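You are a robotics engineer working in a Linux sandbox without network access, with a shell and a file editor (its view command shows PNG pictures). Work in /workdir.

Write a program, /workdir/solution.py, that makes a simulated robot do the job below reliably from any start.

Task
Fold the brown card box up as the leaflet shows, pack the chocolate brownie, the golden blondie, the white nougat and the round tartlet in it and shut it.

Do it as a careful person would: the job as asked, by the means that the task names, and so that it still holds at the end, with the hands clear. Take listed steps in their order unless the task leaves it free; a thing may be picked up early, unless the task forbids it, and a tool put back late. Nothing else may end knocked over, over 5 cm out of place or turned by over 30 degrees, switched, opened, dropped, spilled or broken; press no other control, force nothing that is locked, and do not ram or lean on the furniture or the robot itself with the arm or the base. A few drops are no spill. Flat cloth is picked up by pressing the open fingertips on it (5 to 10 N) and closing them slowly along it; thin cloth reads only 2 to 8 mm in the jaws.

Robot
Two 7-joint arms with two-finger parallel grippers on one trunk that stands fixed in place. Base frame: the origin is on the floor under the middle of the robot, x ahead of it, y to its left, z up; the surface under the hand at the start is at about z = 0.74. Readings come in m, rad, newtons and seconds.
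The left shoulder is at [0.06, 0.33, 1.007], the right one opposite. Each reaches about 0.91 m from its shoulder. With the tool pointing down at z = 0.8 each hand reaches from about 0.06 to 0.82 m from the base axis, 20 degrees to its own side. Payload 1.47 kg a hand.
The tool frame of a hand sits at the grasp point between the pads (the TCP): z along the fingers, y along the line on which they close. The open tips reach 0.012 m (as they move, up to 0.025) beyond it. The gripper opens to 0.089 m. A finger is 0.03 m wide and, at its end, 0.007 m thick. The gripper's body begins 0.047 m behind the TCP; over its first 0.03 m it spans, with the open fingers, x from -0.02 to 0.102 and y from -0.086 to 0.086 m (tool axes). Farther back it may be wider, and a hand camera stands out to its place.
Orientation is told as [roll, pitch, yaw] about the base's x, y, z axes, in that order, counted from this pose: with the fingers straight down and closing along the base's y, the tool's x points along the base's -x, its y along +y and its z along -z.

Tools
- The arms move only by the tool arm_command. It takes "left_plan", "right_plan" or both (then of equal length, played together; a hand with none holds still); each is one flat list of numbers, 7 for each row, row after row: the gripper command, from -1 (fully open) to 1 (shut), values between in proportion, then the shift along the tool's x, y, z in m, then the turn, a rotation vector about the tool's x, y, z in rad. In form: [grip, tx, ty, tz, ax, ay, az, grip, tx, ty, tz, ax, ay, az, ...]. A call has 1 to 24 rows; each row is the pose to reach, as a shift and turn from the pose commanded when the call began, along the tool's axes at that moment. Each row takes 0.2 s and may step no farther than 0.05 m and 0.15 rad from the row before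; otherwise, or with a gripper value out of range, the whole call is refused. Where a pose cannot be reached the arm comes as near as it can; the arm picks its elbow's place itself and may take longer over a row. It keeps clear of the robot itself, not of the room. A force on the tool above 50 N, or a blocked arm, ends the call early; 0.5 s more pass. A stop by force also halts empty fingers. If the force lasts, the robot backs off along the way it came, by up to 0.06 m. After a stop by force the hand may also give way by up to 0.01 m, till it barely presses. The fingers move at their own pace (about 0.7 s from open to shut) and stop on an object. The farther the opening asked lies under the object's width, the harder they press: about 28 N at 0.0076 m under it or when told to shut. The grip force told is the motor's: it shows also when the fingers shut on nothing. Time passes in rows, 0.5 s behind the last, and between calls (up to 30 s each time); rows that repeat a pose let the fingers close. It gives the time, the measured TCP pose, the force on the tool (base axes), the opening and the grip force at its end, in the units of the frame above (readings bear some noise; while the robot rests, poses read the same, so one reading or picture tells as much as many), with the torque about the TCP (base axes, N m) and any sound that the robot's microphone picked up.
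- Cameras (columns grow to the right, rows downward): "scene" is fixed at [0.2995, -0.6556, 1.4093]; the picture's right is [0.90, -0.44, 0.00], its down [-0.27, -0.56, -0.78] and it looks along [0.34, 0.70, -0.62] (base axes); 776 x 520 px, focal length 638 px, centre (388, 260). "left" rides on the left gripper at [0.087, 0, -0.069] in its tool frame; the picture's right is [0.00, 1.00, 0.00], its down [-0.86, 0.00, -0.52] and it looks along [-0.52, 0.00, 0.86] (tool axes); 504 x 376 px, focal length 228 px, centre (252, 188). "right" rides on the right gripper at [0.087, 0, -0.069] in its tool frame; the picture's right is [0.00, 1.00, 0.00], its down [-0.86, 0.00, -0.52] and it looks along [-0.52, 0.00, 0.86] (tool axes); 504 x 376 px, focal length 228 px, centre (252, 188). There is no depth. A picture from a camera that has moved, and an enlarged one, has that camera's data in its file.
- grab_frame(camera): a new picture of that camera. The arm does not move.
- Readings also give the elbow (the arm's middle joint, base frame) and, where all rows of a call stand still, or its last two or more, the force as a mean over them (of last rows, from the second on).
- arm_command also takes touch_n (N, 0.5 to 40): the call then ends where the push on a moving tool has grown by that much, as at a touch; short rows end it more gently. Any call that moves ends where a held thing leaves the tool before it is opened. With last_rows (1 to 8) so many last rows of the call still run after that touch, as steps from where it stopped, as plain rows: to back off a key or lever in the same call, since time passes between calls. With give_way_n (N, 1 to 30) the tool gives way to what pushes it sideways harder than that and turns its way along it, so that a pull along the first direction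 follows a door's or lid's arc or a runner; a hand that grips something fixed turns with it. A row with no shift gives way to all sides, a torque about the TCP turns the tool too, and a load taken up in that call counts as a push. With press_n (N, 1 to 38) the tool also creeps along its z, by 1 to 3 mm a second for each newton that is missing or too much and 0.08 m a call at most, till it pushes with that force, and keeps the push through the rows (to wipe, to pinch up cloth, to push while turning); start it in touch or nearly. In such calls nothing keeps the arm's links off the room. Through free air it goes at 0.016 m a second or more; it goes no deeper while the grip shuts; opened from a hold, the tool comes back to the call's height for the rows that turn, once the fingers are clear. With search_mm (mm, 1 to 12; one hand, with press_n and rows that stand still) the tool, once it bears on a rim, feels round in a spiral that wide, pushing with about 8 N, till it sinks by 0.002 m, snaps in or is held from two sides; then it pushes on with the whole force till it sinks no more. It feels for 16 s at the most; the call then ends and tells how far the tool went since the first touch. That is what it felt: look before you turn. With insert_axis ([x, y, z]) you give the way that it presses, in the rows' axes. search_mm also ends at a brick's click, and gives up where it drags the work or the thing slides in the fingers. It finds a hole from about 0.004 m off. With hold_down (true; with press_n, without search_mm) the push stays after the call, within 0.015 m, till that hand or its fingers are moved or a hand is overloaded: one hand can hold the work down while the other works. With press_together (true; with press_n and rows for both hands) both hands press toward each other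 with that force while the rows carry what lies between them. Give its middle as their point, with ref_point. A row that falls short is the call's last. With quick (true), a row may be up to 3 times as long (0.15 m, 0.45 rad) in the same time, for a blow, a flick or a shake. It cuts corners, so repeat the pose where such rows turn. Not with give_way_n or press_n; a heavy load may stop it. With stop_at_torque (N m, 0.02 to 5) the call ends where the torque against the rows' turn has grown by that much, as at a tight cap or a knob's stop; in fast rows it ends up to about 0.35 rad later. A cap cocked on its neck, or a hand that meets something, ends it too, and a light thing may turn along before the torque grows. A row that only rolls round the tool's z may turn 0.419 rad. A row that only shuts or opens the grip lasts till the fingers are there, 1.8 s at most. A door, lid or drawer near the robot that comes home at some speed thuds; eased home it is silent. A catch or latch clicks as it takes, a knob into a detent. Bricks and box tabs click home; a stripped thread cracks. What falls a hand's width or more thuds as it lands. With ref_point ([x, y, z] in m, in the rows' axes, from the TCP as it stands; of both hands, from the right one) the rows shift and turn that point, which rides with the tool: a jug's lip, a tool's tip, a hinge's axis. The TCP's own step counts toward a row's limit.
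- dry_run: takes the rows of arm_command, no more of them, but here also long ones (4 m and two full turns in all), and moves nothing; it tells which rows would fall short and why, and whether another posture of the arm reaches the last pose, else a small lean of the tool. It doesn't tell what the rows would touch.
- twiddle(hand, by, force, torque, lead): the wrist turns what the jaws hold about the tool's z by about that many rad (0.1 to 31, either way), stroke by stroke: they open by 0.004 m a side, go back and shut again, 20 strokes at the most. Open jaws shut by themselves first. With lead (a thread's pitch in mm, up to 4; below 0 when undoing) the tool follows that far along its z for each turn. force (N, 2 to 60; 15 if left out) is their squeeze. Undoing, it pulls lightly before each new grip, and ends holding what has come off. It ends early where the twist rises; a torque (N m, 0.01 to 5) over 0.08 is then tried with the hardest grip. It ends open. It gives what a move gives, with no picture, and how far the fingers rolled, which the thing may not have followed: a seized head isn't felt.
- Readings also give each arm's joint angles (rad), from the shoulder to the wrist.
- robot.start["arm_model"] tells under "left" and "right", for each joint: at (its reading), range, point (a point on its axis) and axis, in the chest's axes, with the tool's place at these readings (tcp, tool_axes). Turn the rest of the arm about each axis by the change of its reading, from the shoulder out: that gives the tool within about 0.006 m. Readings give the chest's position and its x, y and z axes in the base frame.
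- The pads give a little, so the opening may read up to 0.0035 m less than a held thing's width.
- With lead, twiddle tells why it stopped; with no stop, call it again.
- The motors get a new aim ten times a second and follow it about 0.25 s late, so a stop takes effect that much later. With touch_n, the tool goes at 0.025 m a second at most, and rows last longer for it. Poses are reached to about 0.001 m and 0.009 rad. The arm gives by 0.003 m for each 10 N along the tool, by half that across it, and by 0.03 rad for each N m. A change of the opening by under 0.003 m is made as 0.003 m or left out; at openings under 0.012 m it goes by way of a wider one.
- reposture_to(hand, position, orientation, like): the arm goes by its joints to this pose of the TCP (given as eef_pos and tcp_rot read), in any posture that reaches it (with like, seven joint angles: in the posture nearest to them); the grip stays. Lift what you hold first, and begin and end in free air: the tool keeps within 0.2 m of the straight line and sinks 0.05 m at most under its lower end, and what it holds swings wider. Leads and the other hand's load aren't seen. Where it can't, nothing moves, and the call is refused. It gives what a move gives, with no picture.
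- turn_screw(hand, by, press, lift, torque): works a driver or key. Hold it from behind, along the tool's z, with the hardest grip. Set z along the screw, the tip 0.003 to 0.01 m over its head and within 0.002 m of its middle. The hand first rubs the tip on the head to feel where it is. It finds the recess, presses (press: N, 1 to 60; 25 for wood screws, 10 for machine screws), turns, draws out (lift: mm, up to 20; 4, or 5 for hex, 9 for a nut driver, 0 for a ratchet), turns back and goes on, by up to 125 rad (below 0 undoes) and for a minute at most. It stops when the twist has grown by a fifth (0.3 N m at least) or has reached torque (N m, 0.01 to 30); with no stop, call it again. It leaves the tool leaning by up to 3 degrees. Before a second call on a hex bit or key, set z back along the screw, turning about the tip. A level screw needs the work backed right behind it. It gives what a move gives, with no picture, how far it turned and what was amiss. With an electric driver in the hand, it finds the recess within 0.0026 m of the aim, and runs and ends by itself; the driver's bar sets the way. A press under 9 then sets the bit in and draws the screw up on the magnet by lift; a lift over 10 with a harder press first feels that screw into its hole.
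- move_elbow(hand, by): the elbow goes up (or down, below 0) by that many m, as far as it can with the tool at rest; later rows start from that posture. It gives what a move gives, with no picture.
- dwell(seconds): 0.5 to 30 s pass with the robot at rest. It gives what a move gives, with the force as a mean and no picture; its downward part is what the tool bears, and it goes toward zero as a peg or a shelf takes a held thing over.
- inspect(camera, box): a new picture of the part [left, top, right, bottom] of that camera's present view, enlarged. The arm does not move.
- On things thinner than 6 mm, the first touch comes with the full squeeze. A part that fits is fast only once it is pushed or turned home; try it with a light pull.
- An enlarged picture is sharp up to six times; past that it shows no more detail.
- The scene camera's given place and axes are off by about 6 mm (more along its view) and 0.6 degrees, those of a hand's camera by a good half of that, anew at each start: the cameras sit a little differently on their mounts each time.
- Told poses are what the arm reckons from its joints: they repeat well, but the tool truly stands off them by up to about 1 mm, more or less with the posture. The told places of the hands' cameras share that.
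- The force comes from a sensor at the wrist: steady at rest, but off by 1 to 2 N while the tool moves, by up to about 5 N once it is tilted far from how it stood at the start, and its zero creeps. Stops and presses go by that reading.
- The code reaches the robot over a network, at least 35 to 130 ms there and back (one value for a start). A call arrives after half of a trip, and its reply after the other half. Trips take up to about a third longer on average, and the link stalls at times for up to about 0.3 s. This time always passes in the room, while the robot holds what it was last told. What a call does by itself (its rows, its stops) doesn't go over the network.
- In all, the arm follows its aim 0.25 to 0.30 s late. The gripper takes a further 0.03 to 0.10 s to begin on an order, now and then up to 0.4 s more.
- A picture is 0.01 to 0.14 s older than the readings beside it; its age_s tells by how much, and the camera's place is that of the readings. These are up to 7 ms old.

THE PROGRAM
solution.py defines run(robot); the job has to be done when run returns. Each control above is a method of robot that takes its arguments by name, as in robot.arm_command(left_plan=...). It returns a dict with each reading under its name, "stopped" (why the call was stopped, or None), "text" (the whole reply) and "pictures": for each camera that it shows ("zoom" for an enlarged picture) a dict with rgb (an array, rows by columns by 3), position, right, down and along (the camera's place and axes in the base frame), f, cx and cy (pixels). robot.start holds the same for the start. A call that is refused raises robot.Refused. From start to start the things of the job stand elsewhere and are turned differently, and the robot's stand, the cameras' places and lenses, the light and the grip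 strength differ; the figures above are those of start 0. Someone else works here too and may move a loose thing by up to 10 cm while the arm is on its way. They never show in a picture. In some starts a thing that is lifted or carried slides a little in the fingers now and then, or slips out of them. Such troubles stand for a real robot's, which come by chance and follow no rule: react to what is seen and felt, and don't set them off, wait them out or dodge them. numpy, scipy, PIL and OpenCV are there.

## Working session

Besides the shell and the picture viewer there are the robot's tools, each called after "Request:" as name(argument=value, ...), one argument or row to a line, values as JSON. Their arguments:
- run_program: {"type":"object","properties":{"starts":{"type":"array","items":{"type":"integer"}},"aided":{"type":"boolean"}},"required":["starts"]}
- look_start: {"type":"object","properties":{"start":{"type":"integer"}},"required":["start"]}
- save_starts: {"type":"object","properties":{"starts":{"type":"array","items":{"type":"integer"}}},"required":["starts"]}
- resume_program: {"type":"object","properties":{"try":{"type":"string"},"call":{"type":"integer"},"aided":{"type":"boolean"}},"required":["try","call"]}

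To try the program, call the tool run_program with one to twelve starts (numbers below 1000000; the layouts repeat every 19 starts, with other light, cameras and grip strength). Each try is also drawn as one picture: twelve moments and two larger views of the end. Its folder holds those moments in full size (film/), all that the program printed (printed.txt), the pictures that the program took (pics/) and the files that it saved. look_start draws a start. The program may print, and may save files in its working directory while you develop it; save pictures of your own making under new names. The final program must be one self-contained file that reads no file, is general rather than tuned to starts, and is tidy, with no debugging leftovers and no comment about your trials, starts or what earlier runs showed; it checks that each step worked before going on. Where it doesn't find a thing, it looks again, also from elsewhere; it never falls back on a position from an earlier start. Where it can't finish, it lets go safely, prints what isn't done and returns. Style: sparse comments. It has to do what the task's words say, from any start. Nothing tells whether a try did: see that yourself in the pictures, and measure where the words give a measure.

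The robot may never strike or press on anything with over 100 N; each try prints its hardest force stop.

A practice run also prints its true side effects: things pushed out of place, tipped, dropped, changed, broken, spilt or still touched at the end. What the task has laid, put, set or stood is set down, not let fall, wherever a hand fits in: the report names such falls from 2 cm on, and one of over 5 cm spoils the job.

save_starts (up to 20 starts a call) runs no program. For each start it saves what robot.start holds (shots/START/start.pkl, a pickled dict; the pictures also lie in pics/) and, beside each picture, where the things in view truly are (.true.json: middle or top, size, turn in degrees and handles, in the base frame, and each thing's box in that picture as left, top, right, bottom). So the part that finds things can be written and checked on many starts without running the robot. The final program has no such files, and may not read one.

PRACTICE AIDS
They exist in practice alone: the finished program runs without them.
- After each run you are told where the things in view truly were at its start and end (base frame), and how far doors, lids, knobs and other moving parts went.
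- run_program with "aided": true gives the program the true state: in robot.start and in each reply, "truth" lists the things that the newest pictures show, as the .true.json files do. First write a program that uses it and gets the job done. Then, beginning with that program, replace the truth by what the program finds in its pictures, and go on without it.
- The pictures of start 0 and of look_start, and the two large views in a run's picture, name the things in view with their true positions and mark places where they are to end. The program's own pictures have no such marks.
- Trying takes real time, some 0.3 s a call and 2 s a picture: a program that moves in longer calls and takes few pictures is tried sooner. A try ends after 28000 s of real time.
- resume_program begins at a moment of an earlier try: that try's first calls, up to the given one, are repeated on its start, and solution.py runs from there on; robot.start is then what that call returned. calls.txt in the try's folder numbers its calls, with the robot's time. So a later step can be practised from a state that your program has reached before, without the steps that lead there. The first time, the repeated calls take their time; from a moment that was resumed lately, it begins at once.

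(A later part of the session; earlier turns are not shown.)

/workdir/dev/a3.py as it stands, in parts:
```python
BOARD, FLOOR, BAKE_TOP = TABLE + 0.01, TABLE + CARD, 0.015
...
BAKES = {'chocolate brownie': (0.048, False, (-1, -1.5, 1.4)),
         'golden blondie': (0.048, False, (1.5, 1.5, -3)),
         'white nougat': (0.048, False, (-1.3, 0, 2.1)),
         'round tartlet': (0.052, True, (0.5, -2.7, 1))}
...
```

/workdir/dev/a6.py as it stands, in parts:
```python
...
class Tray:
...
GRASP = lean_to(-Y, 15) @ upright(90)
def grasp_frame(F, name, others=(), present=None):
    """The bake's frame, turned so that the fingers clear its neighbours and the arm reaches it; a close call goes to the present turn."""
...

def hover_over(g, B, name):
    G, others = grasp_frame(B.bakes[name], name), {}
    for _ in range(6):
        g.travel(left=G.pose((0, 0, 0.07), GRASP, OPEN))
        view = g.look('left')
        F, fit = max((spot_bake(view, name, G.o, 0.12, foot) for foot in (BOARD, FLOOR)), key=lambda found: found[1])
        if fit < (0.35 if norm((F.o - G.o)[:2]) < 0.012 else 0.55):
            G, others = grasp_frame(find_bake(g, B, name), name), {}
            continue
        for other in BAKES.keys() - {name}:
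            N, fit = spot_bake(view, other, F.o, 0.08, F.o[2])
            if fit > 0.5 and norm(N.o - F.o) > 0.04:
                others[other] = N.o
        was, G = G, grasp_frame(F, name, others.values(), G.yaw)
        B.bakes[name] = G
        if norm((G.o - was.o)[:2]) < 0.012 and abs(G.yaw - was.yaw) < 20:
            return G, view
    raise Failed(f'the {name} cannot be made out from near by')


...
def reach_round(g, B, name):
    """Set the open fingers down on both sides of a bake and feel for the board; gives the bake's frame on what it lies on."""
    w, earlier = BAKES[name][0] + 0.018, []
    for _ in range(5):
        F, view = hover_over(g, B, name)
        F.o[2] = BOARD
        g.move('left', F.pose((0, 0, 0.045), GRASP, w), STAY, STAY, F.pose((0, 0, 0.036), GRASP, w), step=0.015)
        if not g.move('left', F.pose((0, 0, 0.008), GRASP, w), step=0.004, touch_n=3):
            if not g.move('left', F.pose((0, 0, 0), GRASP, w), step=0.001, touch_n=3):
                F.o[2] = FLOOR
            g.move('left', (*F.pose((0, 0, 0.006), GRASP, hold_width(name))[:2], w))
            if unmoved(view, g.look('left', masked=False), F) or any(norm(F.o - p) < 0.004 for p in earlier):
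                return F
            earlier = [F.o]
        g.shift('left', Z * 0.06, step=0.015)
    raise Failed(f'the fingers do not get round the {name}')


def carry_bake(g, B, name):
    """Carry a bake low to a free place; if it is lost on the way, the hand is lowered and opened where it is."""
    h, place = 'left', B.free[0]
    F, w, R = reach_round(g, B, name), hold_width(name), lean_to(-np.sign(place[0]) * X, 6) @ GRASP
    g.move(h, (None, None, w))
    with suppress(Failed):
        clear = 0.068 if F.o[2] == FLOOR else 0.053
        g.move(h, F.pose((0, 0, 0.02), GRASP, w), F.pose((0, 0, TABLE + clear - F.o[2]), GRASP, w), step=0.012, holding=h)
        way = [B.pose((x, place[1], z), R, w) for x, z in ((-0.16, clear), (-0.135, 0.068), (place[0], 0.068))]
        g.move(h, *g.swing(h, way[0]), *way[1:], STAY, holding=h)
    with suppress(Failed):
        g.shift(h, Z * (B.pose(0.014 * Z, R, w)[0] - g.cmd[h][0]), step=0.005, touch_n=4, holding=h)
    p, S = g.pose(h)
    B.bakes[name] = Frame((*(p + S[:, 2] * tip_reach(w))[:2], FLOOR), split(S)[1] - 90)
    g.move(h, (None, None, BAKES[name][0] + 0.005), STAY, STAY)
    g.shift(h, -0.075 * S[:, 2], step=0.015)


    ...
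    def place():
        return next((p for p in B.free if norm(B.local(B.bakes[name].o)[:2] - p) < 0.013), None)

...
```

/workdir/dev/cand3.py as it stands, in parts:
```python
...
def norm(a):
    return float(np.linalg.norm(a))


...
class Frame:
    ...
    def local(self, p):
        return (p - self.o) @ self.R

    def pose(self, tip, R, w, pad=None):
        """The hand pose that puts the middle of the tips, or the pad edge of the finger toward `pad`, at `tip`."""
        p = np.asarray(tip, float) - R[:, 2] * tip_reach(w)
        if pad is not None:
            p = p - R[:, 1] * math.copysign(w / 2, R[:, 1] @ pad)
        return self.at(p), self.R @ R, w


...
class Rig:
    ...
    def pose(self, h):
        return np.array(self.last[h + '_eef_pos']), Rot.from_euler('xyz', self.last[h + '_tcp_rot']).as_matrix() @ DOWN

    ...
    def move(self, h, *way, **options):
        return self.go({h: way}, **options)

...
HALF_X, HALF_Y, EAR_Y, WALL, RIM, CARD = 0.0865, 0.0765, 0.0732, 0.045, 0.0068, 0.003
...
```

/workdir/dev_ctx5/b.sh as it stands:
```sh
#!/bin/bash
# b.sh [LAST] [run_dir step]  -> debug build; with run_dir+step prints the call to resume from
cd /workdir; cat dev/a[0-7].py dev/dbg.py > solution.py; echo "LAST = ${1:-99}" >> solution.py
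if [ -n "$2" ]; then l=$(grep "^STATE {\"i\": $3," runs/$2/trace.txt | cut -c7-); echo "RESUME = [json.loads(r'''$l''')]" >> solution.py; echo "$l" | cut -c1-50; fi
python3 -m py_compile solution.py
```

```bash
cd /workdir && grep -n -B3 -A2 "!!.*\(50 N\|limit\|exceed\|above\|blocked\)" runs/082_start153/trace.txt | cut -c1-230 | head -30; grep -h "!!" runs/082_start153/trace.txt | sed 's/.*!!//' | sed 's/[0-9]\+/N/g' | sort | uniq -c | cut -c1-150; python3 - <<'E'
s=open('dev/a6.py').read()
def rep(a,b):
    global s
    assert s.count(a)==1,a
    s=s.replace(a,b)
rep('''def hover_over(g, B, name):
    G, others = grasp_frame(B.bakes[name], name), {}
''','''def boxed(B, F):
    return np.abs(B.local(F.o)[:2]).max() < HALF_Y


def hover_over(g, B, name):
    packed = {other: F.o for other, F in B.bakes.items() if other != name and boxed(B, F)}
    G, others = grasp_frame(B.bakes[name], name, packed.values()), {}
''')
rep("            if fit > 0.5 and norm(N.o - F.o) > 0.04:","            if fit > 0.5 and norm(N.o - F.o) > 0.04:")
rep("was, G = G, grasp_frame(F, name, others.values(), G.yaw)","was, G = G, grasp_frame(F, name, {**packed, **others}.values(), G.yaw)")
rep('''    w, earlier = BAKES[name][0] + 0.018, []
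    for _ in range(5):
        F, view = hover_over(g, B, name)
        F.o[2] = BOARD
''','''    earlier = []
    for _ in range(5):
        F, view = hover_over(g, B, name)
        F.o[2], w = BOARD, BAKES[name][0] + (0.01 if boxed(B, F) else 0.018)
''')
rep("            if not g.move('left', F.pose((0, 0, 0), GRASP, w), step=0.001, touch_n=3):","            if boxed(B, F) or not g.move('left', F.pose((0, 0, 0), GRASP, w), step=0.001, touch_n=3):")
rep('''        way = [B.pose((x, place[1], z), R, w) for x, z in ((-0.16, clear), (-0.135, 0.068), (place[0], 0.068))]
''','''        over_wall = [] if boxed(B, F) else [(-0.16, clear), (-0.135, 0.068)]
        way = [B.pose((x, place[1], z), R, w) for x, z in (*over_wall, (place[0], 0.068))]
''')
open('dev/a6.py','w').write(s)
E
sed -n '/^def grasp_frame/,/^# Shutting/p' dev/a6.py
```

```text
44-45 drag:806<bring:817 box[0.583,-0.175,0.741]-170/0 |l[-4,-2,8] w0.0 g22.3 |r[2,-2,8] w0.0 g22.0
45-46 drag:806<bring:817 box[0.577,-0.171,0.741]-165/0 |l[-3,-2,7] w0.0 g21.6 |r[3,-2,10] w0.0 g22.4
46-47 drag:806<bring:817 box[0.572,-0.171,0.742]-160/0 |l[-2,-2,9] w0.0 g20.7 |r[2,-2,8] w0.0 g22.0
47:48 drag:806<bring:817 box[0.575,-0.171,0.742]-159/0 |l[1,0,1] w0.0 g20.4 |r[0,0,1] w0.0 g21.6 !! stopped in row 2 (left hand): the force on the tool passed its limit at 50 N (the readings
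48-FAIL a hand has run into something
49-49 back_off:243<withdraw:247 box[0.577,-0.171,0.742]-159/0 |r[0,0,0] w0.0 g22.5
      1  SHOVE (N, -N.N) slot [N.N N.N]
      1  SHOVE (np.floatN(N.N), -N.N) slot [-N.N  N.N]
      1  heard: click, click
      1  right hand out of reach, approached as far as the arm can: row N (row N: the arm is stretched; short by N.N m and N.N rad)
      1  stopped in row N (left hand): the force on the tool changed by as much as was asked; the 
     10  stopped in row N (left hand): the force on the tool changed by as much as was asked; the c
      1  stopped in row N (left hand): the force on the tool passed its limit at N N (the readings
      2  stopped in row N (left hand): the held thing left the tool; the commanded pose is now the 
def grasp_frame(F, name, others=(), present=None):
    """The bake's frame, turned so that the fingers clear its neighbours and the arm reaches it; a close call goes to the present turn."""
    size, is_round, _ = BAKES[name]
    easy = heading(F.o[:2] - SHOULDER['left']) - 90
    if present is not None:
        easy += 0.25 * (present - easy)

    def merit(G):
        room = [norm((G.at((s * (size / 2 + 0.012), 0, 0)) - p)[:2]) for s in (-1, 1) for p in others]
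        return min(room + [0.055]) - 0.00005 * abs(G.yaw - easy)

    return max((Frame(F.o, wrap(F.yaw + a, easy, 180)) for a in range(0, 180, 15 if is_round else 90)), key=merit)


def boxed(B, F):
    return np.abs(B.local(F.o)[:2]).max() < HALF_Y


def hover_over(g, B, name):
    packed = {other: F.o for other, F in B.bakes.items() if other != name and boxed(B, F)}
    G, others = grasp_frame(B.bakes[name], name, packed.values()), {}
    for _ in range(6):
        g.travel(left=G.pose((0, 0, 0.07), GRASP, OPEN))
        view = g.look('left')
        F, fit = max((spot_bake(view, name, G.o, 0.12, foot) for foot in (BOARD, FLOOR)), key=lambda found: found[1])
        if fit < (0.35 if norm((F.o - G.o)[:2]) < 0.012 else 0.55):
            G, others = grasp_frame(find_bake(g, B, name), name), {}
            continue
        for other in BAKES.keys() - {name}:
            N, fit = spot_bake(view, other, F.o, 0.08, F.o[2])
            if fit > 0.5 and norm(N.o - F.o) > 0.04:
                others[other] = N.o
        was, G = G, grasp_frame(F, name, {**packed, **others}.values(), G.yaw)
        B.bakes[name] = G
        if norm((G.o - was.o)[:2]) < 0.012 and abs(G.yaw - was.yaw) < 20:
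            return G, view
    raise Failed(f'the {name} cannot be made out from near by')


def hold_width(name):
    """An opening that holds a bake without denting it."""
    size, is_round, _ = BAKES[name]
    return size - (0.0068 if is_round else 0.0055)


def reach_round(g, B, name):
    """Set the open fingers down on both sides of a bake and feel for the board; gives the bake's frame on what it lies on."""
    earlier = []
    for _ in range(5):
        F, view = hover_over(g, B, name)
        F.o[2], w = BOARD, BAKES[name][0] + (0.01 if boxed(B, F) else 0.018)
        g.move('left', F.pose((0, 0, 0.045), GRASP, w), STAY, STAY, F.pose((0, 0, 0.036), GRASP, w), step=0.015)
        if not g.move('left', F.pose((0, 0, 0.008), GRASP, w), step=0.004, touch_n=3):
            if boxed(B, F) or not g.move('left', F.pose((0, 0, 0), GRASP, w), step=0.001, touch_n=3):
                F.o[2] = FLOOR
            g.move('left', (*F.pose((0, 0, 0.006), GRASP, hold_width(name))[:2], w))
            if unmoved(view, g.look('left', masked=False), F) or any(norm(F.o - p) < 0.004 for p in earlier):
                return F
            earlier = [F.o]
        g.shift('left', Z * 0.06, step=0.015)
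    raise Failed(f'the fingers do not get round the {name}')


def carry_bake(g, B, name):
    """Carry a bake low to a free place; if it is lost on the way, the hand is lowered and opened where it is."""
    h, place = 'left', B.free[0]
    F, w, R = reach_round(g, B, name), hold_width(name), lean_to(-np.sign(place[0]) * X, 6) @ GRASP
    g.move(h, (None, None, w))
    with suppress(Failed):
        clear = 0.068 if F.o[2] == FLOOR else 0.053
        g.move(h, F.pose((0, 0, 0.02), GRASP, w), F.pose((0, 0, TABLE + clear - F.o[2]), GRASP, w), step=0.012, holding=h)
        over_wall = [] if boxed(B, F) else [(-0.16, clear), (-0.135, 0.068)]
        way = [B.pose((x, place[1], z), R, w) for x, z in (*over_wall, (place[0], 0.068))]
        g.move(h, *g.swing(h, way[0]), *way[1:], STAY, holding=h)
    with suppress(Failed):
        g.shift(h, Z * (B.pose(0.014 * Z, R, w)[0] - g.cmd[h][0]), step=0.005, touch_n=4, holding=h)
    p, S = g.pose(h)
    B.bakes[name] = Frame((*(p + S[:, 2] * tip_reach(w))[:2], FLOOR), split(S)[1] - 90)
    g.move(h, (None, None, BAKES[name][0] + 0.005), STAY, STAY)
    g.shift(h, -0.075 * S[:, 2], step=0.015)


def pack_bake(g, B, name):
    def place():
        return next((p for p in B.free if norm(B.local(B.bakes[name].o)[:2] - p) < 0.013), None)

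    if not place():
        carry_bake(g, B, name)
    whole, enlarged = view_box(g, B, ['left'])
    floor = floor_view(whole, B)
    at = landed(B.floor, floor)
    if at is None:
        B.bakes[name] = find_bake(g, B, name)
        return False
    B.bakes[name] = spot_bake(enlarged, name, B.at(at), 0.012, FLOOR)[0]
    if not place():
        return False
    B.free.remove(place())
    # The place before or behind it keeps its distance from where it has come to lie.
    u, v, _ = B.local(B.bakes[name].o)
    B.free = [(x, y if x * u < 0 else v + math.copysign(max(0.056, abs(y - v)), y - v)) for x, y in B.free]
    B.floor = floor
    return True


# Shutting
```

```bash
cd /workdir && sed -n '/^# Sliding the blank/,/^# Side walls/p' dev/a4.py dev/a5.py | head -100; sed -n 1,75p runs/082_start153/trace.txt | grep -v "^STATE" | cut -c1-330 | sed -n 28,56p
```

```text
# Sliding the blank to where both hands can work on it

def work_place(B):
    """Lid away from the robot and clear of the board, with the far ear in the left arm's reach."""
    x, y = max(B.edge + 0.2, min(0.52, B.far - 0.32)), min(-0.13, B.side - 0.18)
    reach = math.sqrt(0.748 ** 2 - (y - 0.26) ** 2) - 0.08
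    return Frame((min(x, max(reach, B.edge + 0.11)), y, TABLE), float(np.interp(x, (0.43, 0.52, 0.64), (-112, -100, -95))))


def way_to(B, goal, share):
    """Frames along a share of the way, shifted off the board and the leaflet."""
    out = [Frame(B.o, B.yaw)]
    for t in np.linspace(0, share, 9):
        F = pinned(MIDDLE, B.at(MIDDLE) * (1 - t) + goal.at(MIDDLE) * t, B.yaw + (goal.yaw - B.yaw) * t)
        over = F.at(OUTLINE).max(0) - (max(B.far, goal.o[0] + 0.32) - 0.01, B.side - 0.01, np.inf)
        out.append(Frame(F.o - np.maximum(over, 0), F.yaw))
    return out


def pick_spots(B, frames):
    """Two small flat panels, far apart, that stay on the table and in reach."""
    spots = [hinge + way * PANELS[name][3] / 2 for name, (hinge, way, _, normal) in unfold(B.folds).items()
             if (name in ('inner', 'tuck') or name[0] in ('ear', 'wing')) and normal[2] > 0.99]
    best = -np.inf, None
    for a in spots:
        for b in spots:
            P, Q = (np.array([F.at(s)[:2] for F in frames]) for s in (a, b))
            far = np.array([np.linalg.norm(p - SHOULDER[h], axis=1) for h, p in zip(HANDS, (P, Q))])
            span, beside = norm(a - b), (P - Q)[:, 1].min()
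            way = np.linalg.norm(np.diff([P, Q], axis=1), axis=2).sum(1).max()
            fits = 0.3 < far.min() and far.max() < 0.8 and np.r_[P, Q][:, 0].min() > B.edge + 0.025
            if fits and span > 0.19 and beside > 0.05 and way < 0.16:
                best = max(best, (min(span, 0.3) + min(beside, 0.2) - 2 * max(0, far.max() - 0.68), (a, b)), key=lambda c: c[0])
    return best[1]


def fingertip(h, p):
    """The pose that sets the edge of the shut fingers on p."""
    away = vec(*(p[:2] - SHOULDER[h]), 0)
    R = lean_to(-away, np.interp(norm(away), (0.6, 0.8), (10, 27))) @ upright(heading(away))
    return p + R[:, 0] * HALF_FINGER - R[:, 2] * tip_reach(0), R, 0


def drag(g, B, goal):
    for share in (1, 0.8, 0.65, 0.5, 0.4, 0.3, 0.2, 0.12):
        frames = way_to(B, goal, share)
        spots = pick_spots(B, frames)
        if spots:
            break
    else:
        raise Failed('the blank is out of reach')
    at = lambda F, z: {h: fingertip(h, F.at(s) + Z * z) for h, s in zip(HANDS, spots)}
    g.travel(**at(B, 0.1))
    g.go({h: [pose] for h, pose in at(B, 0.012).items()}, step=0.025)
    zero = {h: g.force(h) for h in HANDS}
    g.go({h: [pose] for h, pose in at(B, 0.001).items()}, step=0.004)
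    lead = {}
    for h, pose in at(B, 0).items():
        g.bear(h, -8 * Z, zero[h])
        lead[h] = g.cmd[h][0] - pose[0]
    for F, G in zip(frames, frames[1:]):
        start, end = at(F, 0), at(G, 0)
        n = math.ceil(max(norm(end[h][0] - start[h][0]) for h in HANDS) / 0.012)
        if n:
            ways = {}
            for h in HANDS:
                (p, _, _), (q, R, _) = start[h], end[h]
                lead[h] += g.give(h, Z * (g.force(h) - zero[h] - 8 * Z)) * 0.7
                pull = g.give(h, 3 * (q - p) / max(norm(q - p), 0.01))
                turn = Rot.from_matrix(R @ g.cmd[h][1].T).as_rotvec()
                ways[h] = [(p + (q - p) * t + lead[h] + pull, Rot.from_rotvec(turn * t).as_matrix() @ g.cmd[h][1], 0) for t in shares(n)]
            g.go(ways)
            if max(norm((g.force(h) - zero[h])[:2]) for h in HANDS) > 14:
                break
    g.go({h: [(g.pose(h)[0] + Z * z, None, None) for z in (0.004, 0.1)] for h in HANDS})


def bring(g, B):
    goal = work_place(B)
    for _ in range(16):
        if abs(goal.yaw - B.yaw) < 5 and (np.abs(goal.o - B.o) < (0.011, 0.025, 1)).all():
            return
        drag(g, B, goal)
        g.settle(left=PARKED['left'])
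        find_box(g, B)
    raise Failed('the blank does not slide to its place')


# Side walls and ears
29 drag:809<bring:817  |l[0,0,0] w0.0 g22.3 |r[0,-1,0] w0.0 g22.7
30 bring:818<lay_out:1355  |l[0,0,0] w0.0 g23.2 |r[0,-1,0] w0.0 g23.1
31 bring:818<lay_out:1355  |r[0,-1,0] w0.0 g22.7
32 bring:818<lay_out:1355  |r[0,-1,0] w0.0 g22.7
33 overview:637<find_box:645 
34 overview:637<find_box:645 
36 drag:787<bring:817  |l[0,0,0] w0.0 g21.0 |r[-1,-1,0] w0.0 g22.8
37 drag:788<bring:817  |l[0,0,0] w0.0 g20.3 |r[0,0,0] w0.0 g22.4
38 drag:790<bring:817  |l[0,0,0] w0.0 g20.7 |r[0,0,0] w0.0 g22.0
39 bear:267<drag:793  |l[2,-1,7] w0.0 g22.2 |r[0,0,0] w0.0 g22.0
40 bear:267<drag:793  |l[1,-1,8] w0.0 g21.9 |r[0,0,0] w0.0 g22.3
41 bear:267<drag:793  |l[1,0,8] w0.0 g22.1 |r[3,0,8] w0.0 g22.5
42 bear:267<drag:793  |l[1,-1,8] w0.0 g21.6 |r[0,0,6] w0.0 g21.8
43 bear:267<drag:793  |l[1,0,8] w0.0 g22.3 |r[1,-2,9] w0.0 g22.3
44 bear:267<drag:793  |l[1,-1,8] w0.0 g21.5 |r[0,1,7] w0.0 g22.2
45 drag:806<bring:817 box[0.583,-0.175,0.741]-170/0 |l[-4,-2,8] w0.0 g22.3 |r[2,-2,8] w0.0 g22.0
46 drag:806<bring:817 box[0.577,-0.171,0.741]-165/0 |l[-3,-2,7] w0.0 g21.6 |r[3,-2,10] w0.0 g22.4
47 drag:806<bring:817 box[0.572,-0.171,0.742]-160/0 |l[-2,-2,9] w0.0 g20.7 |r[2,-2,8] w0.0 g22.0
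48 drag:806<bring:817 box[0.575,-0.171,0.742]-159/0 |l[1,0,1] w0.0 g20.4 |r[0,0,1] w0.0 g21.6 !! stopped in row 2 (left hand): the force on the tool passed its limit at 50 N (the readings
FAIL a hand has run into something
49 back_off:243<withdraw:247 box[0.577,-0.171,0.742]-159/0 |r[0,0,0] w0.0 g22.5
50 back_off:243<withdraw:247 box[0.577,-0.173,0.742]-159/0
51 withdraw:248<attempt:1388 
52 survey:665<lay_out:1354 
53 survey:665<lay_out:1354 
54 overview:637<survey:666 
55 overview:637<survey:666 
56 overview:637<survey:666 
59 overview:637<find_box:645 
```

```bash
cd /workdir; ls -la dev dev/old; wc -l dev/a[0-7].py; cat dev/b.sh; cat dev/x4.py; ls runs | tail -30
```

```text
dev:
total 540
drwxr-xr-x  3 agent agent  4096 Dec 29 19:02 .
drwxr-xr-x 15 agent agent  4096 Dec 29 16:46 ..
-rw-r--r--  1 agent agent 10854 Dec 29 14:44 a0.py
-rw-r--r--  1 agent agent  3969 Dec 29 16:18 a1.py
-rw-r--r--  1 agent agent  8699 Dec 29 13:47 a2.py
-rw-r--r--  1 agent agent  4112 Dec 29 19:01 a3.py
-rw-r--r--  1 agent agent  8535 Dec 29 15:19 a4.py
-rw-r--r--  1 agent agent  7942 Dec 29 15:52 a5.py
-rw-r--r--  1 agent agent 15266 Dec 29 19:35 a6.py
-rw-r--r--  1 agent agent  1545 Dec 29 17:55 a7.py
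-rwxr-xr-x  1 agent agent   427 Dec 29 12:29 b.sh
-rw-r--r--  1 agent agent 59797 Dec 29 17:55 cand3.py
-rw-r--r--  1 agent agent  7896 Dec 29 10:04 core.py
-rw-r--r--  1 agent agent  1685 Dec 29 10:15 d0.py
-rw-r--r--  1 agent agent   962 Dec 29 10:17 data.py
-rw-r--r--  1 agent agent  8820 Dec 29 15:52 dbg.py
-rw-r--r--  1 agent agent   352 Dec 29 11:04 ed.py
-rw-r--r--  1 agent agent  1108 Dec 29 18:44 ev.py
-rw-r--r--  1 agent agent   269 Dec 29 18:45 ev2.py
-rw-r--r--  1 agent agent  3438 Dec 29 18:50 ev3.py
-rw-r--r--  1 agent agent   945 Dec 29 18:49 ev4.py
-rw-r--r--  1 agent agent  1045 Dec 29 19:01 ev5.py
-rw-r--r--  1 agent agent  9361 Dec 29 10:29 fake.py
-rw-r--r--  1 agent agent 58835 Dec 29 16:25 final_candidate_1.py
-rw-r--r--  1 agent agent 59621 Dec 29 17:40 final_candidate_2.py
-rwxr-xr-x  1 agent agent   208 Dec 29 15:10 l6.sh
-rwxr-xr-x  1 agent agent    70 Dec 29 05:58 last.sh
-rwxr-xr-x  1 agent agent    83 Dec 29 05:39 mk.sh
-rw-r--r--  1 agent agent   493 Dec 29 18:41 mkset.py
-rw-r--r--  1 agent agent   422 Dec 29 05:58 mont.py
-rw-r--r--  1 agent agent   797 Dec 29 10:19 mounts.pkl
drwxr-xr-x  2 agent agent  4096 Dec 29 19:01 old
-rw-r--r--  1 agent agent   804 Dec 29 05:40 ortho.py
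-rwxr-xr-x  1 agent agent   203 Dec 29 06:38 p.sh
-rw-r--r--  1 agent agent  1212 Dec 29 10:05 poses.json
-rw-r--r--  1 agent agent 60413 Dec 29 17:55 probe_grip.py
-rw-r--r--  1 agent agent  3448 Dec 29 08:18 s0.py
-rw-r--r--  1 agent agent  4709 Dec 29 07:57 s1.py
-rw-r--r--  1 agent agent  2385 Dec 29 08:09 s2.py
-rw-r--r--  1 agent agent  4264 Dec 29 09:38 s3.py
-rw-r--r--  1 agent agent  3945 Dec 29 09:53 s4.py
-rw-r--r--  1 agent agent  1923 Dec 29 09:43 s5.py
-rw-r--r--  1 agent agent  1045 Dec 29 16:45 sheet.py
-rw-r--r--  1 agent agent  1072 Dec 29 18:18 sheet2.py
-rw-r--r--  1 agent agent   882 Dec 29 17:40 sheet3.py
-rw-r--r--  1 agent agent   734 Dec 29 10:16 show.py
-rw-r--r--  1 agent agent   631 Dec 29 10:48 showi.py
-rw-r--r--  1 agent agent  2834 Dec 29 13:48 smoke.py
-rwxr-xr-x  1 agent agent   547 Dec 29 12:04 sum.sh
-rw-r--r--  1 agent agent  1981 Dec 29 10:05 t1.py
-rw-r--r--  1 agent agent   816 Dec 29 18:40 t146.py
-rw-r--r--  1 agent agent  1329 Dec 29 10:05 t2.py
-rw-r--r--  1 agent agent  1126 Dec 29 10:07 t3.py
-rw-r--r--  1 agent agent  1251 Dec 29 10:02 top.py
-rw-r--r--  1 agent agent  1915 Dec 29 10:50 trk.py
-rw-r--r--  1 agent agent  6442 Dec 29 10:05 v1.py
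-rw-r--r--  1 agent agent   610 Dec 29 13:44 x1.py
-rw-r--r--  1 agent agent   508 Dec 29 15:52 x2.py
-rw-r--r--  1 agent agent  2081 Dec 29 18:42 x3.py
-rw-r--r--  1 agent agent   559 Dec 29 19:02 x4.py

dev/old:
total 132
drwxr-xr-x 2 agent agent  4096 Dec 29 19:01 .
drwxr-xr-x 3 agent agent  4096 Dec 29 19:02 ..
-rw-r--r-- 1 agent agent  3614 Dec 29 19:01 a3_cand3.py
-rw-r--r-- 1 agent agent 14639 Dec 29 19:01 a6_cand3.py
-rw-r--r-- 1 agent agent  1225 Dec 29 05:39 e1.py
-rw-r--r-- 1 agent agent  1024 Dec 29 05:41 e2.py
-rw-r--r-- 1 agent agent  2008 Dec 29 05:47 e3.py
-rw-r--r-- 1 agent agent  2675 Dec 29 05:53 e4.py
-rw-r--r-- 1 agent agent  3499 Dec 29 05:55 e5.py
-rw-r--r-- 1 agent agent  2495 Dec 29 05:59 e6.py
-rw-r--r-- 1 agent agent  1808 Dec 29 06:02 e7.py
-rw-r--r-- 1 agent agent  2479 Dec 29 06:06 e8.py
-rw-r--r-- 1 agent agent  2148 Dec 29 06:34 e9.py
-rw-r--r-- 1 agent agent  5441 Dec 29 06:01 lib0.py
-rw-r--r-- 1 agent agent   914 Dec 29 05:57 lib1.py
-rw-r--r-- 1 agent agent  4521 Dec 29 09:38 old2_s4.py
-rw-r--r-- 1 agent agent  4521 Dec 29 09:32 old_s4.py
-rw-r--r-- 1 agent agent   240 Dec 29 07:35 r1.py
-rw-r--r-- 1 agent agent  1050 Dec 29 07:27 r2.py
-rw-r--r-- 1 agent agent   137 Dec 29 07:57 r3.py
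-rw-r--r-- 1 agent agent  1171 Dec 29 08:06 r4.py
-rw-r--r-- 1 agent agent   321 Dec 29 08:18 r5.py
-rw-r--r-- 1 agent agent   743 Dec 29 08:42 r6.py
-rw-r--r-- 1 agent agent   725 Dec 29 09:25 r7.py
-rw-r--r-- 1 agent agent  1241 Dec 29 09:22 r8.py
-rw-r--r-- 1 agent agent   337 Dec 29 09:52 r9.py
-rw-r--r-- 1 agent agent  1367 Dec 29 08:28 scan.py
  290 dev/a0.py
   79 dev/a1.py
  169 dev/a2.py
   75 dev/a3.py
  207 dev/a4.py
  185 dev/a5.py
  351 dev/a6.py
   49 dev/a7.py
 1405 total
#!/bin/bash
# b.sh [LAST] [run_dir step]...  -> debug build; with run_dir+step prints the call to resume from
cd /workdir; cat dev/a[0-7].py dev/dbg.py > solution.py; echo "LAST = ${1:-99}" >> solution.py; shift
while [ -n "$1" ]; do l=$(grep "^STATE {\"i\": $2," runs/$1/trace.txt | cut -c7-); echo "RESUME.append(json.loads(r'''$l'''))" >> solution.py; echo "$l" | cut -c1-50; shift 2; done
python3 -m py_compile solution.py
_carry, SHOVED = carry_bake, set()
def carry_bake(g, B, name):
    first, keep = name not in SHOVED, B.free[0]; SHOVED.add(name)
    if first:
        s = np.sign(keep[0])
        opts = [(0, -0.0105), (0, -0.0105), (0, -0.018), (-s * 0.016, -0.006)] if keep[1] > 0 else [(0, 0), (0, 0), (0, 0), (-s * 0.016, 0) if len(B.free) == 2 else (0, 0)]
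        d = opts[int(RNG.integers(4))]; B.free[0] = (keep[0] + d[0], keep[1] + d[1])
        print('   !! SHOVE', d, 'slot', np.round(keep, 3), file=TRACE)
    try: _carry(g, B, name)
    finally: B.free[0] = keep
079_start147
079_start148
079_start149
080_start150
080_start151
080_start152
080_start153
080_start154
080_start155
080_start156
081_start0
081_start1
081_start10
081_start146
081_start2
081_start3
081_start4
081_start5
081_start6
081_start7
081_start8
081_start9
082_start10
082_start146
082_start151
082_start153
082_start3
082_start5
082_start7
082_start9
```

```bash
cd /workdir; cat dev/a6.py; diff dev/old/a6_cand3.py dev/a6.py
```

```text
# Back wall, lid wings and tuck flap: the left hand tips the tray up, the right one bends each flap

REST = 45


def lid_axes(back, lid):
    """The lid's crease, the way along the lid and its inward normal."""
    hinge, way, _, normal = unfold({'back': back, 'lid': lid})['lid']
    return hinge, way, normal


def slanted(out, along, slant):
    """Tool axes for a pinch on a flap, the hand's back turned from the flap's way toward `along`."""
    back, camera = out * cos(slant) + along * sin(slant), along * cos(slant) - out * sin(slant)
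    return np.column_stack([camera, np.cross(-back, camera), -back])


def on_front(B, w=0.0, off=0.0):
    R = lean_to(-X, 30) @ upright(0)
    return B.pose(vec(-0.03, 0.003 - HALF_Y, 0.018) - R[:, 2] * off, R, w)


def on_wing(B, side, back, fold, w=0.0, off=0.0):
    o, along, inward = lid_axes(back, 0)
    out = side * X * cos(fold) + inward * sin(fold)
    R = slanted(out, along, 45)
    return B.pose(o + side * LID_X * X + along * 0.092 + out * 0.021 - R[:, 2] * off, R, w)


def on_tuck(B, back, fold, w=0.0, off=0.0):
    o, along, inward = lid_axes(back, 0)
    out = along * cos(fold) + inward * sin(fold)
    R = slanted(out, X, 25)
    return B.pose(o + along * LID + out * 0.016 - R[:, 2] * off, R, w)


class Tray:
    """The tray in the left hand. Its state: x and y of the front wall's foot, yaw, and how far it is tipped forward."""

    def __init__(self, g, B):
        self.g, self.B, self.state = g, B, vec(*B.at(TOE)[:2], B.yaw, 0)

    def frame(self):
        x, y, yaw, tip = self.state
        return pinned(TOE, (x, y, TABLE), yaw, tip)

    def check(self):
        if not 0.005 < self.g.width('left') < 0.014:
            raise Failed('the tray is not held')

    def carry(self, goal, right=None, start=(), end=()):
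        """Move the tray while the right hand, on a flap, takes its folds from `start` to `end`."""
        self.check()
        a, b = np.r_[self.state, start], np.r_[goal, end]
        ways = {'left': [], 'right': []} if right else {'left': []}
        for t in shares(max(2, math.ceil(np.abs((b - a) / (0.02, 0.02, 5, 5, 5, 5)[:len(a)]).max()))):
            now = a + (b - a) * t
            self.state = now[:4]
            ways['left'].append(on_front(self.frame()))
            if right:
                ways['right'].append(right(self.frame(), *now[4:]))
        self.B.put(pinned(TOE, (*goal[:2], TABLE), goal[2]).o, goal[2])
        self.g.go(ways)
        self.check()

    def pinch(self, at):
        g, F = self.g, self.frame()
        p, R, w = at(F, 0.08, 0.06)
        g.travel(right=(p + Z * 0.03, R, w))
        g.move('right', (p, R, w), at(F, 0.08, 0), step=0.025)
        g.move('right', *[at(F, w, 0) for w in (0.065, 0.05, 0.035, 0.02, 0)], STAY, STAY, STAY)
        if not 0.0015 < g.width('right') < 0.006:
            raise Failed('a flap of the lid is not in the fingers')

    def unpinch(self, at):
        F = self.frame()
        self.g.move('right', at(F, 0.03, 0), STAY, STAY, at(F, 0.03, 0.09))
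        self.g.shift('right', Z * 0.06)

    def bend_back(self, x, y):
        first, back = (min(x + 0.03, max(x, self.B.far - 0.4)), y, -115), REST if 'back' in self.B.folds else -3
        self.carry((*first, 0))
        self.carry((*first, max(0, 42 - back)))
        self.pinch(lambda F, w, off: on_wing(F, 1, back, 10, w, off))
        wall = lambda F, fold: on_wing(F, 1, fold, 10)
        self.carry((*first, 0), wall, [back], [90])
        self.B.folds['back'] = 40
        crease_in(self.g)
        self.carry((x, y, -100, 30), wall, [90], [REST])

    def bend_wing(self, side):
        wing = lambda F, fold: on_wing(F, side, REST, fold)
        self.carry(self.state, wing, [10], [95])
        self.B.folds['wing', side] = 54
        crease_in(self.g)
        self.carry(self.state, wing, [95], [57])
        self.unpinch(lambda F, w, off: on_wing(F, side, REST, 57, w, off))

    def bend_tuck(self, *place):
        self.carry((*place, 40))
        self.pinch(lambda F, w, off: on_tuck(F, REST, 5, w, off))
        self.carry((*place, 10), on_tuck, [REST, 5], [REST, 75])
        self.carry((*place, 0), on_tuck, [REST, 75], [42, 120])
        self.B.folds['tuck'] = 70
        crease_in(self.g)
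        self.carry((*place, 0), on_tuck, [42, 120], [42, 70])
        self.unpinch(lambda F, w, off: on_tuck(F, 42, 70, w, off))


def bend_flaps(g, B):
    x, y = max(B.edge + 0.04, min(0.42, B.far - 0.4)), min(-0.15, B.side - 0.1)
    view_box(g, B)
    g.settle(right=PARKED['right'])
    approach(g, B, lambda: dict(left=on_front(B, 0.035, 0.11)), ['left'])
    g.move('left', on_front(B, 0.035), step=0.02)
    g.move('left', on_front(B), STAY, STAY, STAY)
    tray = Tray(g, B)
    try:
        if ('wing', 1) not in B.folds:
            tray.bend_back(x, y)
            tray.bend_wing(1)
        if ('wing', -1) not in B.folds:
            tray.carry((x, -0.25, -85, 38))
            tray.pinch(lambda F, w, off: on_wing(F, -1, REST, 10, w, off))
            tray.bend_wing(-1)
        if 'tuck' not in B.folds:
            tray.bend_tuck(x, min(y, -0.18), -95)
    except Failed:
        g.back_off('right')
        tray.carry((*tray.state[:3], 0))
        raise
    tray.carry((min(x, max(0.42, B.edge + 0.012)), min(-0.15, B.side - 0.125), -105, 0))
    g.move('left', on_front(B, 0.03), STAY, STAY, on_front(B, 0.03, 0.09))
    g.settle(right=PARKED['right'])
    B.floor = floor_view(view_box(g, B, ['left'])[0], B)
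    return True


# Packing

GRASP = lean_to(-Y, 15) @ upright(90)


def grasp_frame(F, name, others=(), present=None):
    """The bake's frame, turned so that the fingers clear its neighbours and the arm reaches it; a close call goes to the present turn."""
    size, is_round, _ = BAKES[name]
    easy = heading(F.o[:2] - SHOULDER['left']) - 90
    if present is not None:
        easy += 0.25 * (present - easy)

    def merit(G):
        room = [norm((G.at((s * (size / 2 + 0.012), 0, 0)) - p)[:2]) for s in (-1, 1) for p in others]
        return min(room + [0.055]) - 0.00005 * abs(G.yaw - easy)

    return max((Frame(F.o, wrap(F.yaw + a, easy, 180)) for a in range(0, 180, 15 if is_round else 90)), key=merit)


def boxed(B, F):
    return np.abs(B.local(F.o)[:2]).max() < HALF_Y


def hover_over(g, B, name):
    packed = {other: F.o for other, F in B.bakes.items() if other != name and boxed(B, F)}
    G, others = grasp_frame(B.bakes[name], name, packed.values()), {}
    for _ in range(6):
        g.travel(left=G.pose((0, 0, 0.07), GRASP, OPEN))
        view = g.look('left')
        F, fit = max((spot_bake(view, name, G.o, 0.12, foot) for foot in (BOARD, FLOOR)), key=lambda found: found[1])
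        if fit < (0.35 if norm((F.o - G.o)[:2]) < 0.012 else 0.55):
            G, others = grasp_frame(find_bake(g, B, name), name), {}
            continue
        for other in BAKES.keys() - {name}:
            N, fit = spot_bake(view, other, F.o, 0.08, F.o[2])
            if fit > 0.5 and norm(N.o - F.o) > 0.04:
                others[other] = N.o
        was, G = G, grasp_frame(F, name, {**packed, **others}.values(), G.yaw)
        B.bakes[name] = G
        if norm((G.o - was.o)[:2]) < 0.012 and abs(G.yaw - was.yaw) < 20:
            return G, view
    raise Failed(f'the {name} cannot be made out from near by')


def hold_width(name):
    """An opening that holds a bake without denting it."""
    size, is_round, _ = BAKES[name]
    return size - (0.0068 if is_round else 0.0055)


def reach_round(g, B, name):
    """Set the open fingers down on both sides of a bake and feel for the board; gives the bake's frame on what it lies on."""
    earlier = []
    for _ in range(5):
        F, view = hover_over(g, B, name)
        F.o[2], w = BOARD, BAKES[name][0] + (0.01 if boxed(B, F) else 0.018)
        g.move('left', F.pose((0, 0, 0.045), GRASP, w), STAY, STAY, F.pose((0, 0, 0.036), GRASP, w), step=0.015)
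        if not g.move('left', F.pose((0, 0, 0.008), GRASP, w), step=0.004, touch_n=3):
            if boxed(B, F) or not g.move('left', F.pose((0, 0, 0), GRASP, w), step=0.001, touch_n=3):
                F.o[2] = FLOOR
            g.move('left', (*F.pose((0, 0, 0.006), GRASP, hold_width(name))[:2], w))
            if unmoved(view, g.look('left', masked=False), F) or any(norm(F.o - p) < 0.004 for p in earlier):
                return F
            earlier = [F.o]
        g.shift('left', Z * 0.06, step=0.015)
    raise Failed(f'the fingers do not get round the {name}')


def carry_bake(g, B, name):
    """Carry a bake low to a free place; if it is lost on the way, the hand is lowered and opened where it is."""
    h, place = 'left', B.free[0]
    F, w, R = reach_round(g, B, name), hold_width(name), lean_to(-np.sign(place[0]) * X, 6) @ GRASP
    g.move(h, (None, None, w))
    with suppress(Failed):
        clear = 0.068 if F.o[2] == FLOOR else 0.053
        g.move(h, F.pose((0, 0, 0.02), GRASP, w), F.pose((0, 0, TABLE + clear - F.o[2]), GRASP, w), step=0.012, holding=h)
        over_wall = [] if boxed(B, F) else [(-0.16, clear), (-0.135, 0.068)]
        way = [B.pose((x, place[1], z), R, w) for x, z in (*over_wall, (place[0], 0.068))]
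        g.move(h, *g.swing(h, way[0]), *way[1:], STAY, holding=h)
    with suppress(Failed):
        g.shift(h, Z * (B.pose(0.014 * Z, R, w)[0] - g.cmd[h][0]), step=0.005, touch_n=4, holding=h)
    p, S = g.pose(h)
    B.bakes[name] = Frame((*(p + S[:, 2] * tip_reach(w))[:2], FLOOR), split(S)[1] - 90)
    g.move(h, (None, None, BAKES[name][0] + 0.005), STAY, STAY)
    g.shift(h, -0.075 * S[:, 2], step=0.015)


def pack_bake(g, B, name):
    def place():
        return next((p for p in B.free if norm(B.local(B.bakes[name].o)[:2] - p) < 0.013), None)

    if not place():
        carry_bake(g, B, name)
    whole, enlarged = view_box(g, B, ['left'])
    floor = floor_view(whole, B)
    at = landed(B.floor, floor)
    if at is None:
        B.bakes[name] = find_bake(g, B, name)
        return False
    B.bakes[name] = spot_bake(enlarged, name, B.at(at), 0.012, FLOOR)[0]
    if not place():
        return False
    B.free.remove(place())
    # The place before or behind it keeps its distance from where it has come to lie.
    u, v, _ = B.local(B.bakes[name].o)
    B.free = [(x, y if x * u < 0 else v + math.copysign(max(0.056, abs(y - v)), y - v)) for x, y in B.free]
    B.floor = floor
    return True


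# Shutting

LID_EDGES = [('wing', -1), ('wing', 1), 'tuck']


def astride(B, side, back, lid, w, rise=0.0):
    """A hand over the lid's side edge: its inner fingertip on the lid, the outer one beside the wing."""
    o, along, inward = lid_axes(back, lid)
    touch = o + along * LID - Z * 0.015 if back + lid < 90 else o + along * (LID - 0.02)
    R = lean_to(side * X, 38) @ upright(90 - 10 * side)
    return B.pose(touch - inward * CARD / 2 + vec(side * 0.047, 0.015, rise), R, w, -side * X)


def before_front(B, y, z):
    R = lean_to(-Y, 40) @ upright(90)
    return B.pose(vec(0.02, y, z) - R[:, 0] * HALF_FINGER, R, 0.078)


def raise_lid(g, B):
    approach(g, B, lambda: dict(left=before_front(B, -0.11, 0.12), right=astride(B, 1, 30, 0, 0.08, 0.13)))
    g.go({'left': [before_front(B, -0.095, 0.04), before_front(B, -0.079, 0.04)], 'right': [astride(B, 1, 30, 0, 0.08)]}, step=0.02)
    g.move('right', *[astride(B, 1, 30 + 60 * t, 8 * t, 0.08) for t in np.linspace(0, 1, 10)])
    g.move('right', *[astride(B, 1, 90, a, 0.08) for a in range(12, 45, 4)])
    crease_in(g)
    g.move('right', *[astride(B, 1, 90, a, 0.08) for a in (40, 36)])
    B.folds.update(back=88, lid=36)


def wings_in(g, B):
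    view_box(g, B)
    raise_lid(g, B)
    p, R, w = astride(B, -1, 90, 36, 0.08)
    g.move('left', before_front(B, -0.11, 0.06), B.pose((-0.15, -0.14, 0.1), lean_to(-X - Y, 25) @ upright(90), 0.08),
           (p + B.R @ (-0.03, 0.02, 0.04), R, w))
    g.move('left', astride(B, -1, 90, 36, 0.08), step=0.015)

    def both(*steps):
        g.go({h: [(p + g.give(h, B.R @ X * -side * push), R, w)
                  for lid, opening, push in steps for p, R, w in [astride(B, side, 90, lid, opening)]]
              for side, h in HAND_OF.items()})

    both(*[(36, w, push) for w, push in ((0.072, 0), (0.064, 1), (0.058, 2), (0.053, 4), (0.048, 6), (0.048, 6), (0.048, 6))],
         *[(a, 0.048, 6) for a in np.linspace(37, 70, 16)])
    crease_in(g)
    both((70, 0.052, 3), (70, 0.058, 0), (70, 0.064, 0))
    g.go({h: [(g.cmd[h][0] + B.R @ (side * 0.03, 0, 0.1), None, None)] for side, h in HAND_OF.items()}, step=0.02)
    B.put(B.at(-0.02 * Y), B.yaw)
    B.folds.update({'back': 91, 'lid': 68, ('wing', -1): 87, ('wing', 1): 87})
    return gauge(view_box(g, B), B, 'lid', range(40, 92), LID_EDGES) > 60


def behind_back(B, gap, z):
    return B.pose((0, HALF_Y + CARD / 2 + HALF_FINGER + gap, z), lean_to(X, 5) @ upright(90), 0.07)


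def over_tuck(B, lid, ahead, rise=0.0, lean=40, w=0.026):
    """The left hand over the lid's front edge: one fingertip on the lid, the other before the tuck."""
    o, along, _ = lid_axes(90, lid)
    tip = o + along * LID + vec(0, 0.0185 - ahead, rise + CARD / 2 + 0.0185 * along[2] / along[1])
    return B.pose(tip, lean_to(-Y, lean) @ upright(0), w, Y)


def tuck_in(g, B):
    """Bend the tuck in behind the front wall and, without leaving the lid, press that down."""
    lid = min(B.folds['lid'], 75)
    approach(g, B, lambda: dict(right=behind_back(B, 0.02, 0.15), left=over_tuck(B, lid + 2, 0.06, 0.08)))
    stop = behind_back(B, -0.001, 0.015)
    g.go({'right': [behind_back(B, 0.02, 0.015), stop], 'left': [over_tuck(B, lid, 0.06, 0.004)]}, step=0.02)
    g.move('left', over_tuck(B, lid, 0.02, 0.004), step=0.008)
    g.stiffly(left=over_tuck(B, lid + 2, -0.005), right=stop)
    lead = g.cmd['left'][0] - over_tuck(B, lid + 2, -0.005)[0]
    g.move('left', *[(over_tuck(B, a, -0.005)[0] + lead, None, None) for a in np.linspace(lid + 3, 80, 4)], step=0.004)
    g.go({'left': [over_tuck(B, 81, -0.005, 0, lean, w) for lean, w in ((35, 0.03), (28, 0.033), (22, 0.04), (20, 0.048), (20, 0.055))],
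          'right': [behind_back(B, 0.02, 0.02), behind_back(B, 0.03, 0.06)]}, step=0.008)
    g.move('left', over_tuck(B, 96, -0.005, 0, 20, 0.055), step=0.004, touch_n=8)
    crease_in(g)
    g.shift('left', Z * 0.04, step=0.008)
    B.folds.update(lid=89, tuck=91)
    views = view_box(g, B)
    return gauge(views, B, 'lid', range(60, 94), LID_EDGES) > 85 and showing(views, B, B.folds, ['rim']) > 0.3


def shut_lid(g, B):
    return (B.folds.get('lid', 0) > 60 or wings_in(g, B)) and tuck_in(g, B)


def push_in(g, B):
    """Slide the shut box in from the table's edge, if it stands over that."""
    def overhang():
        return B.edge - min(B.at(TOE + side * HALF_X * X)[0] for side in HAND_OF)

    if overhang() > -0.005:
        g.settle(right=PARKED['right'])
        approach(g, B, lambda: dict(left=before_front(B, -0.11, 0.12)), ['left'])
        slide = max(0, overhang() + 0.02)
        g.move('left', before_front(B, -0.1, 0.032), step=0.02)
        g.move('left', before_front(B, TOE[1] + slide, 0.032), step=0.005, touch_n=12)
        B.put(B.at(Y * slide), B.yaw)
        g.move('left', before_front(B, -0.11, 0.04), before_front(B, -0.11, 0.12), step=0.02)
        view_box(g, B)
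    return overhang() < 0
159a160,163
> def boxed(B, F):
>     return np.abs(B.local(F.o)[:2]).max() < HALF_Y
> 
> 
161c165,166
<     G, others = grasp_frame(B.bakes[name], name), {}
---
>     packed = {other: F.o for other, F in B.bakes.items() if other != name and boxed(B, F)}
>     G, others = grasp_frame(B.bakes[name], name, packed.values()), {}
166c171
<         if fit < 0.55:
---
>         if fit < (0.35 if norm((F.o - G.o)[:2]) < 0.012 else 0.55):
173c178
<         was, G = G, grasp_frame(F, name, others.values(), G.yaw)
---
>         was, G = G, grasp_frame(F, name, {**packed, **others}.values(), G.yaw)
188c193
<     w, earlier = BAKES[name][0] + 0.018, []
---
>     earlier = []
191c196
<         F.o[2] = BOARD
---
>         F.o[2], w = BOARD, BAKES[name][0] + (0.01 if boxed(B, F) else 0.018)
194c199
<             if not g.move('left', F.pose((0, 0, 0), GRASP, w), step=0.001, touch_n=3):
---
>             if boxed(B, F) or not g.move('left', F.pose((0, 0, 0), GRASP, w), step=0.001, touch_n=3):
212c217,218
<         way = [B.pose((x, place[1], z), R, w) for x, z in ((-0.16, clear), (-0.135, 0.068), (place[0], 0.068))]
---
>         over_wall = [] if boxed(B, F) else [(-0.16, clear), (-0.135, 0.068)]
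>         way = [B.pose((x, place[1], z), R, w) for x, z in (*over_wall, (place[0], 0.068))]
224c230
<         return next((p for p in B.free if norm(B.local(B.bakes[name].o)[:2] - p) < 0.018), None)
---
>         return next((p for p in B.free if norm(B.local(B.bakes[name].o)[:2] - p) < 0.013), None)
228c234,235
<     floor = floor_view(view_box(g, B, ['left'])[0], B)
---
>     whole, enlarged = view_box(g, B, ['left'])
>     floor = floor_view(whole, B)
233c240
<     B.bakes[name].o[:2] = B.at(at)[:2]
---
>     B.bakes[name] = spot_bake(enlarged, name, B.at(at), 0.012, FLOOR)[0]
236a244,246
>     # The place before or behind it keeps its distance from where it has come to lie.
>     u, v, _ = B.local(B.bakes[name].o)
>     B.free = [(x, y if x * u < 0 else v + math.copysign(max(0.056, abs(y - v)), y - v)) for x, y in B.free]
```

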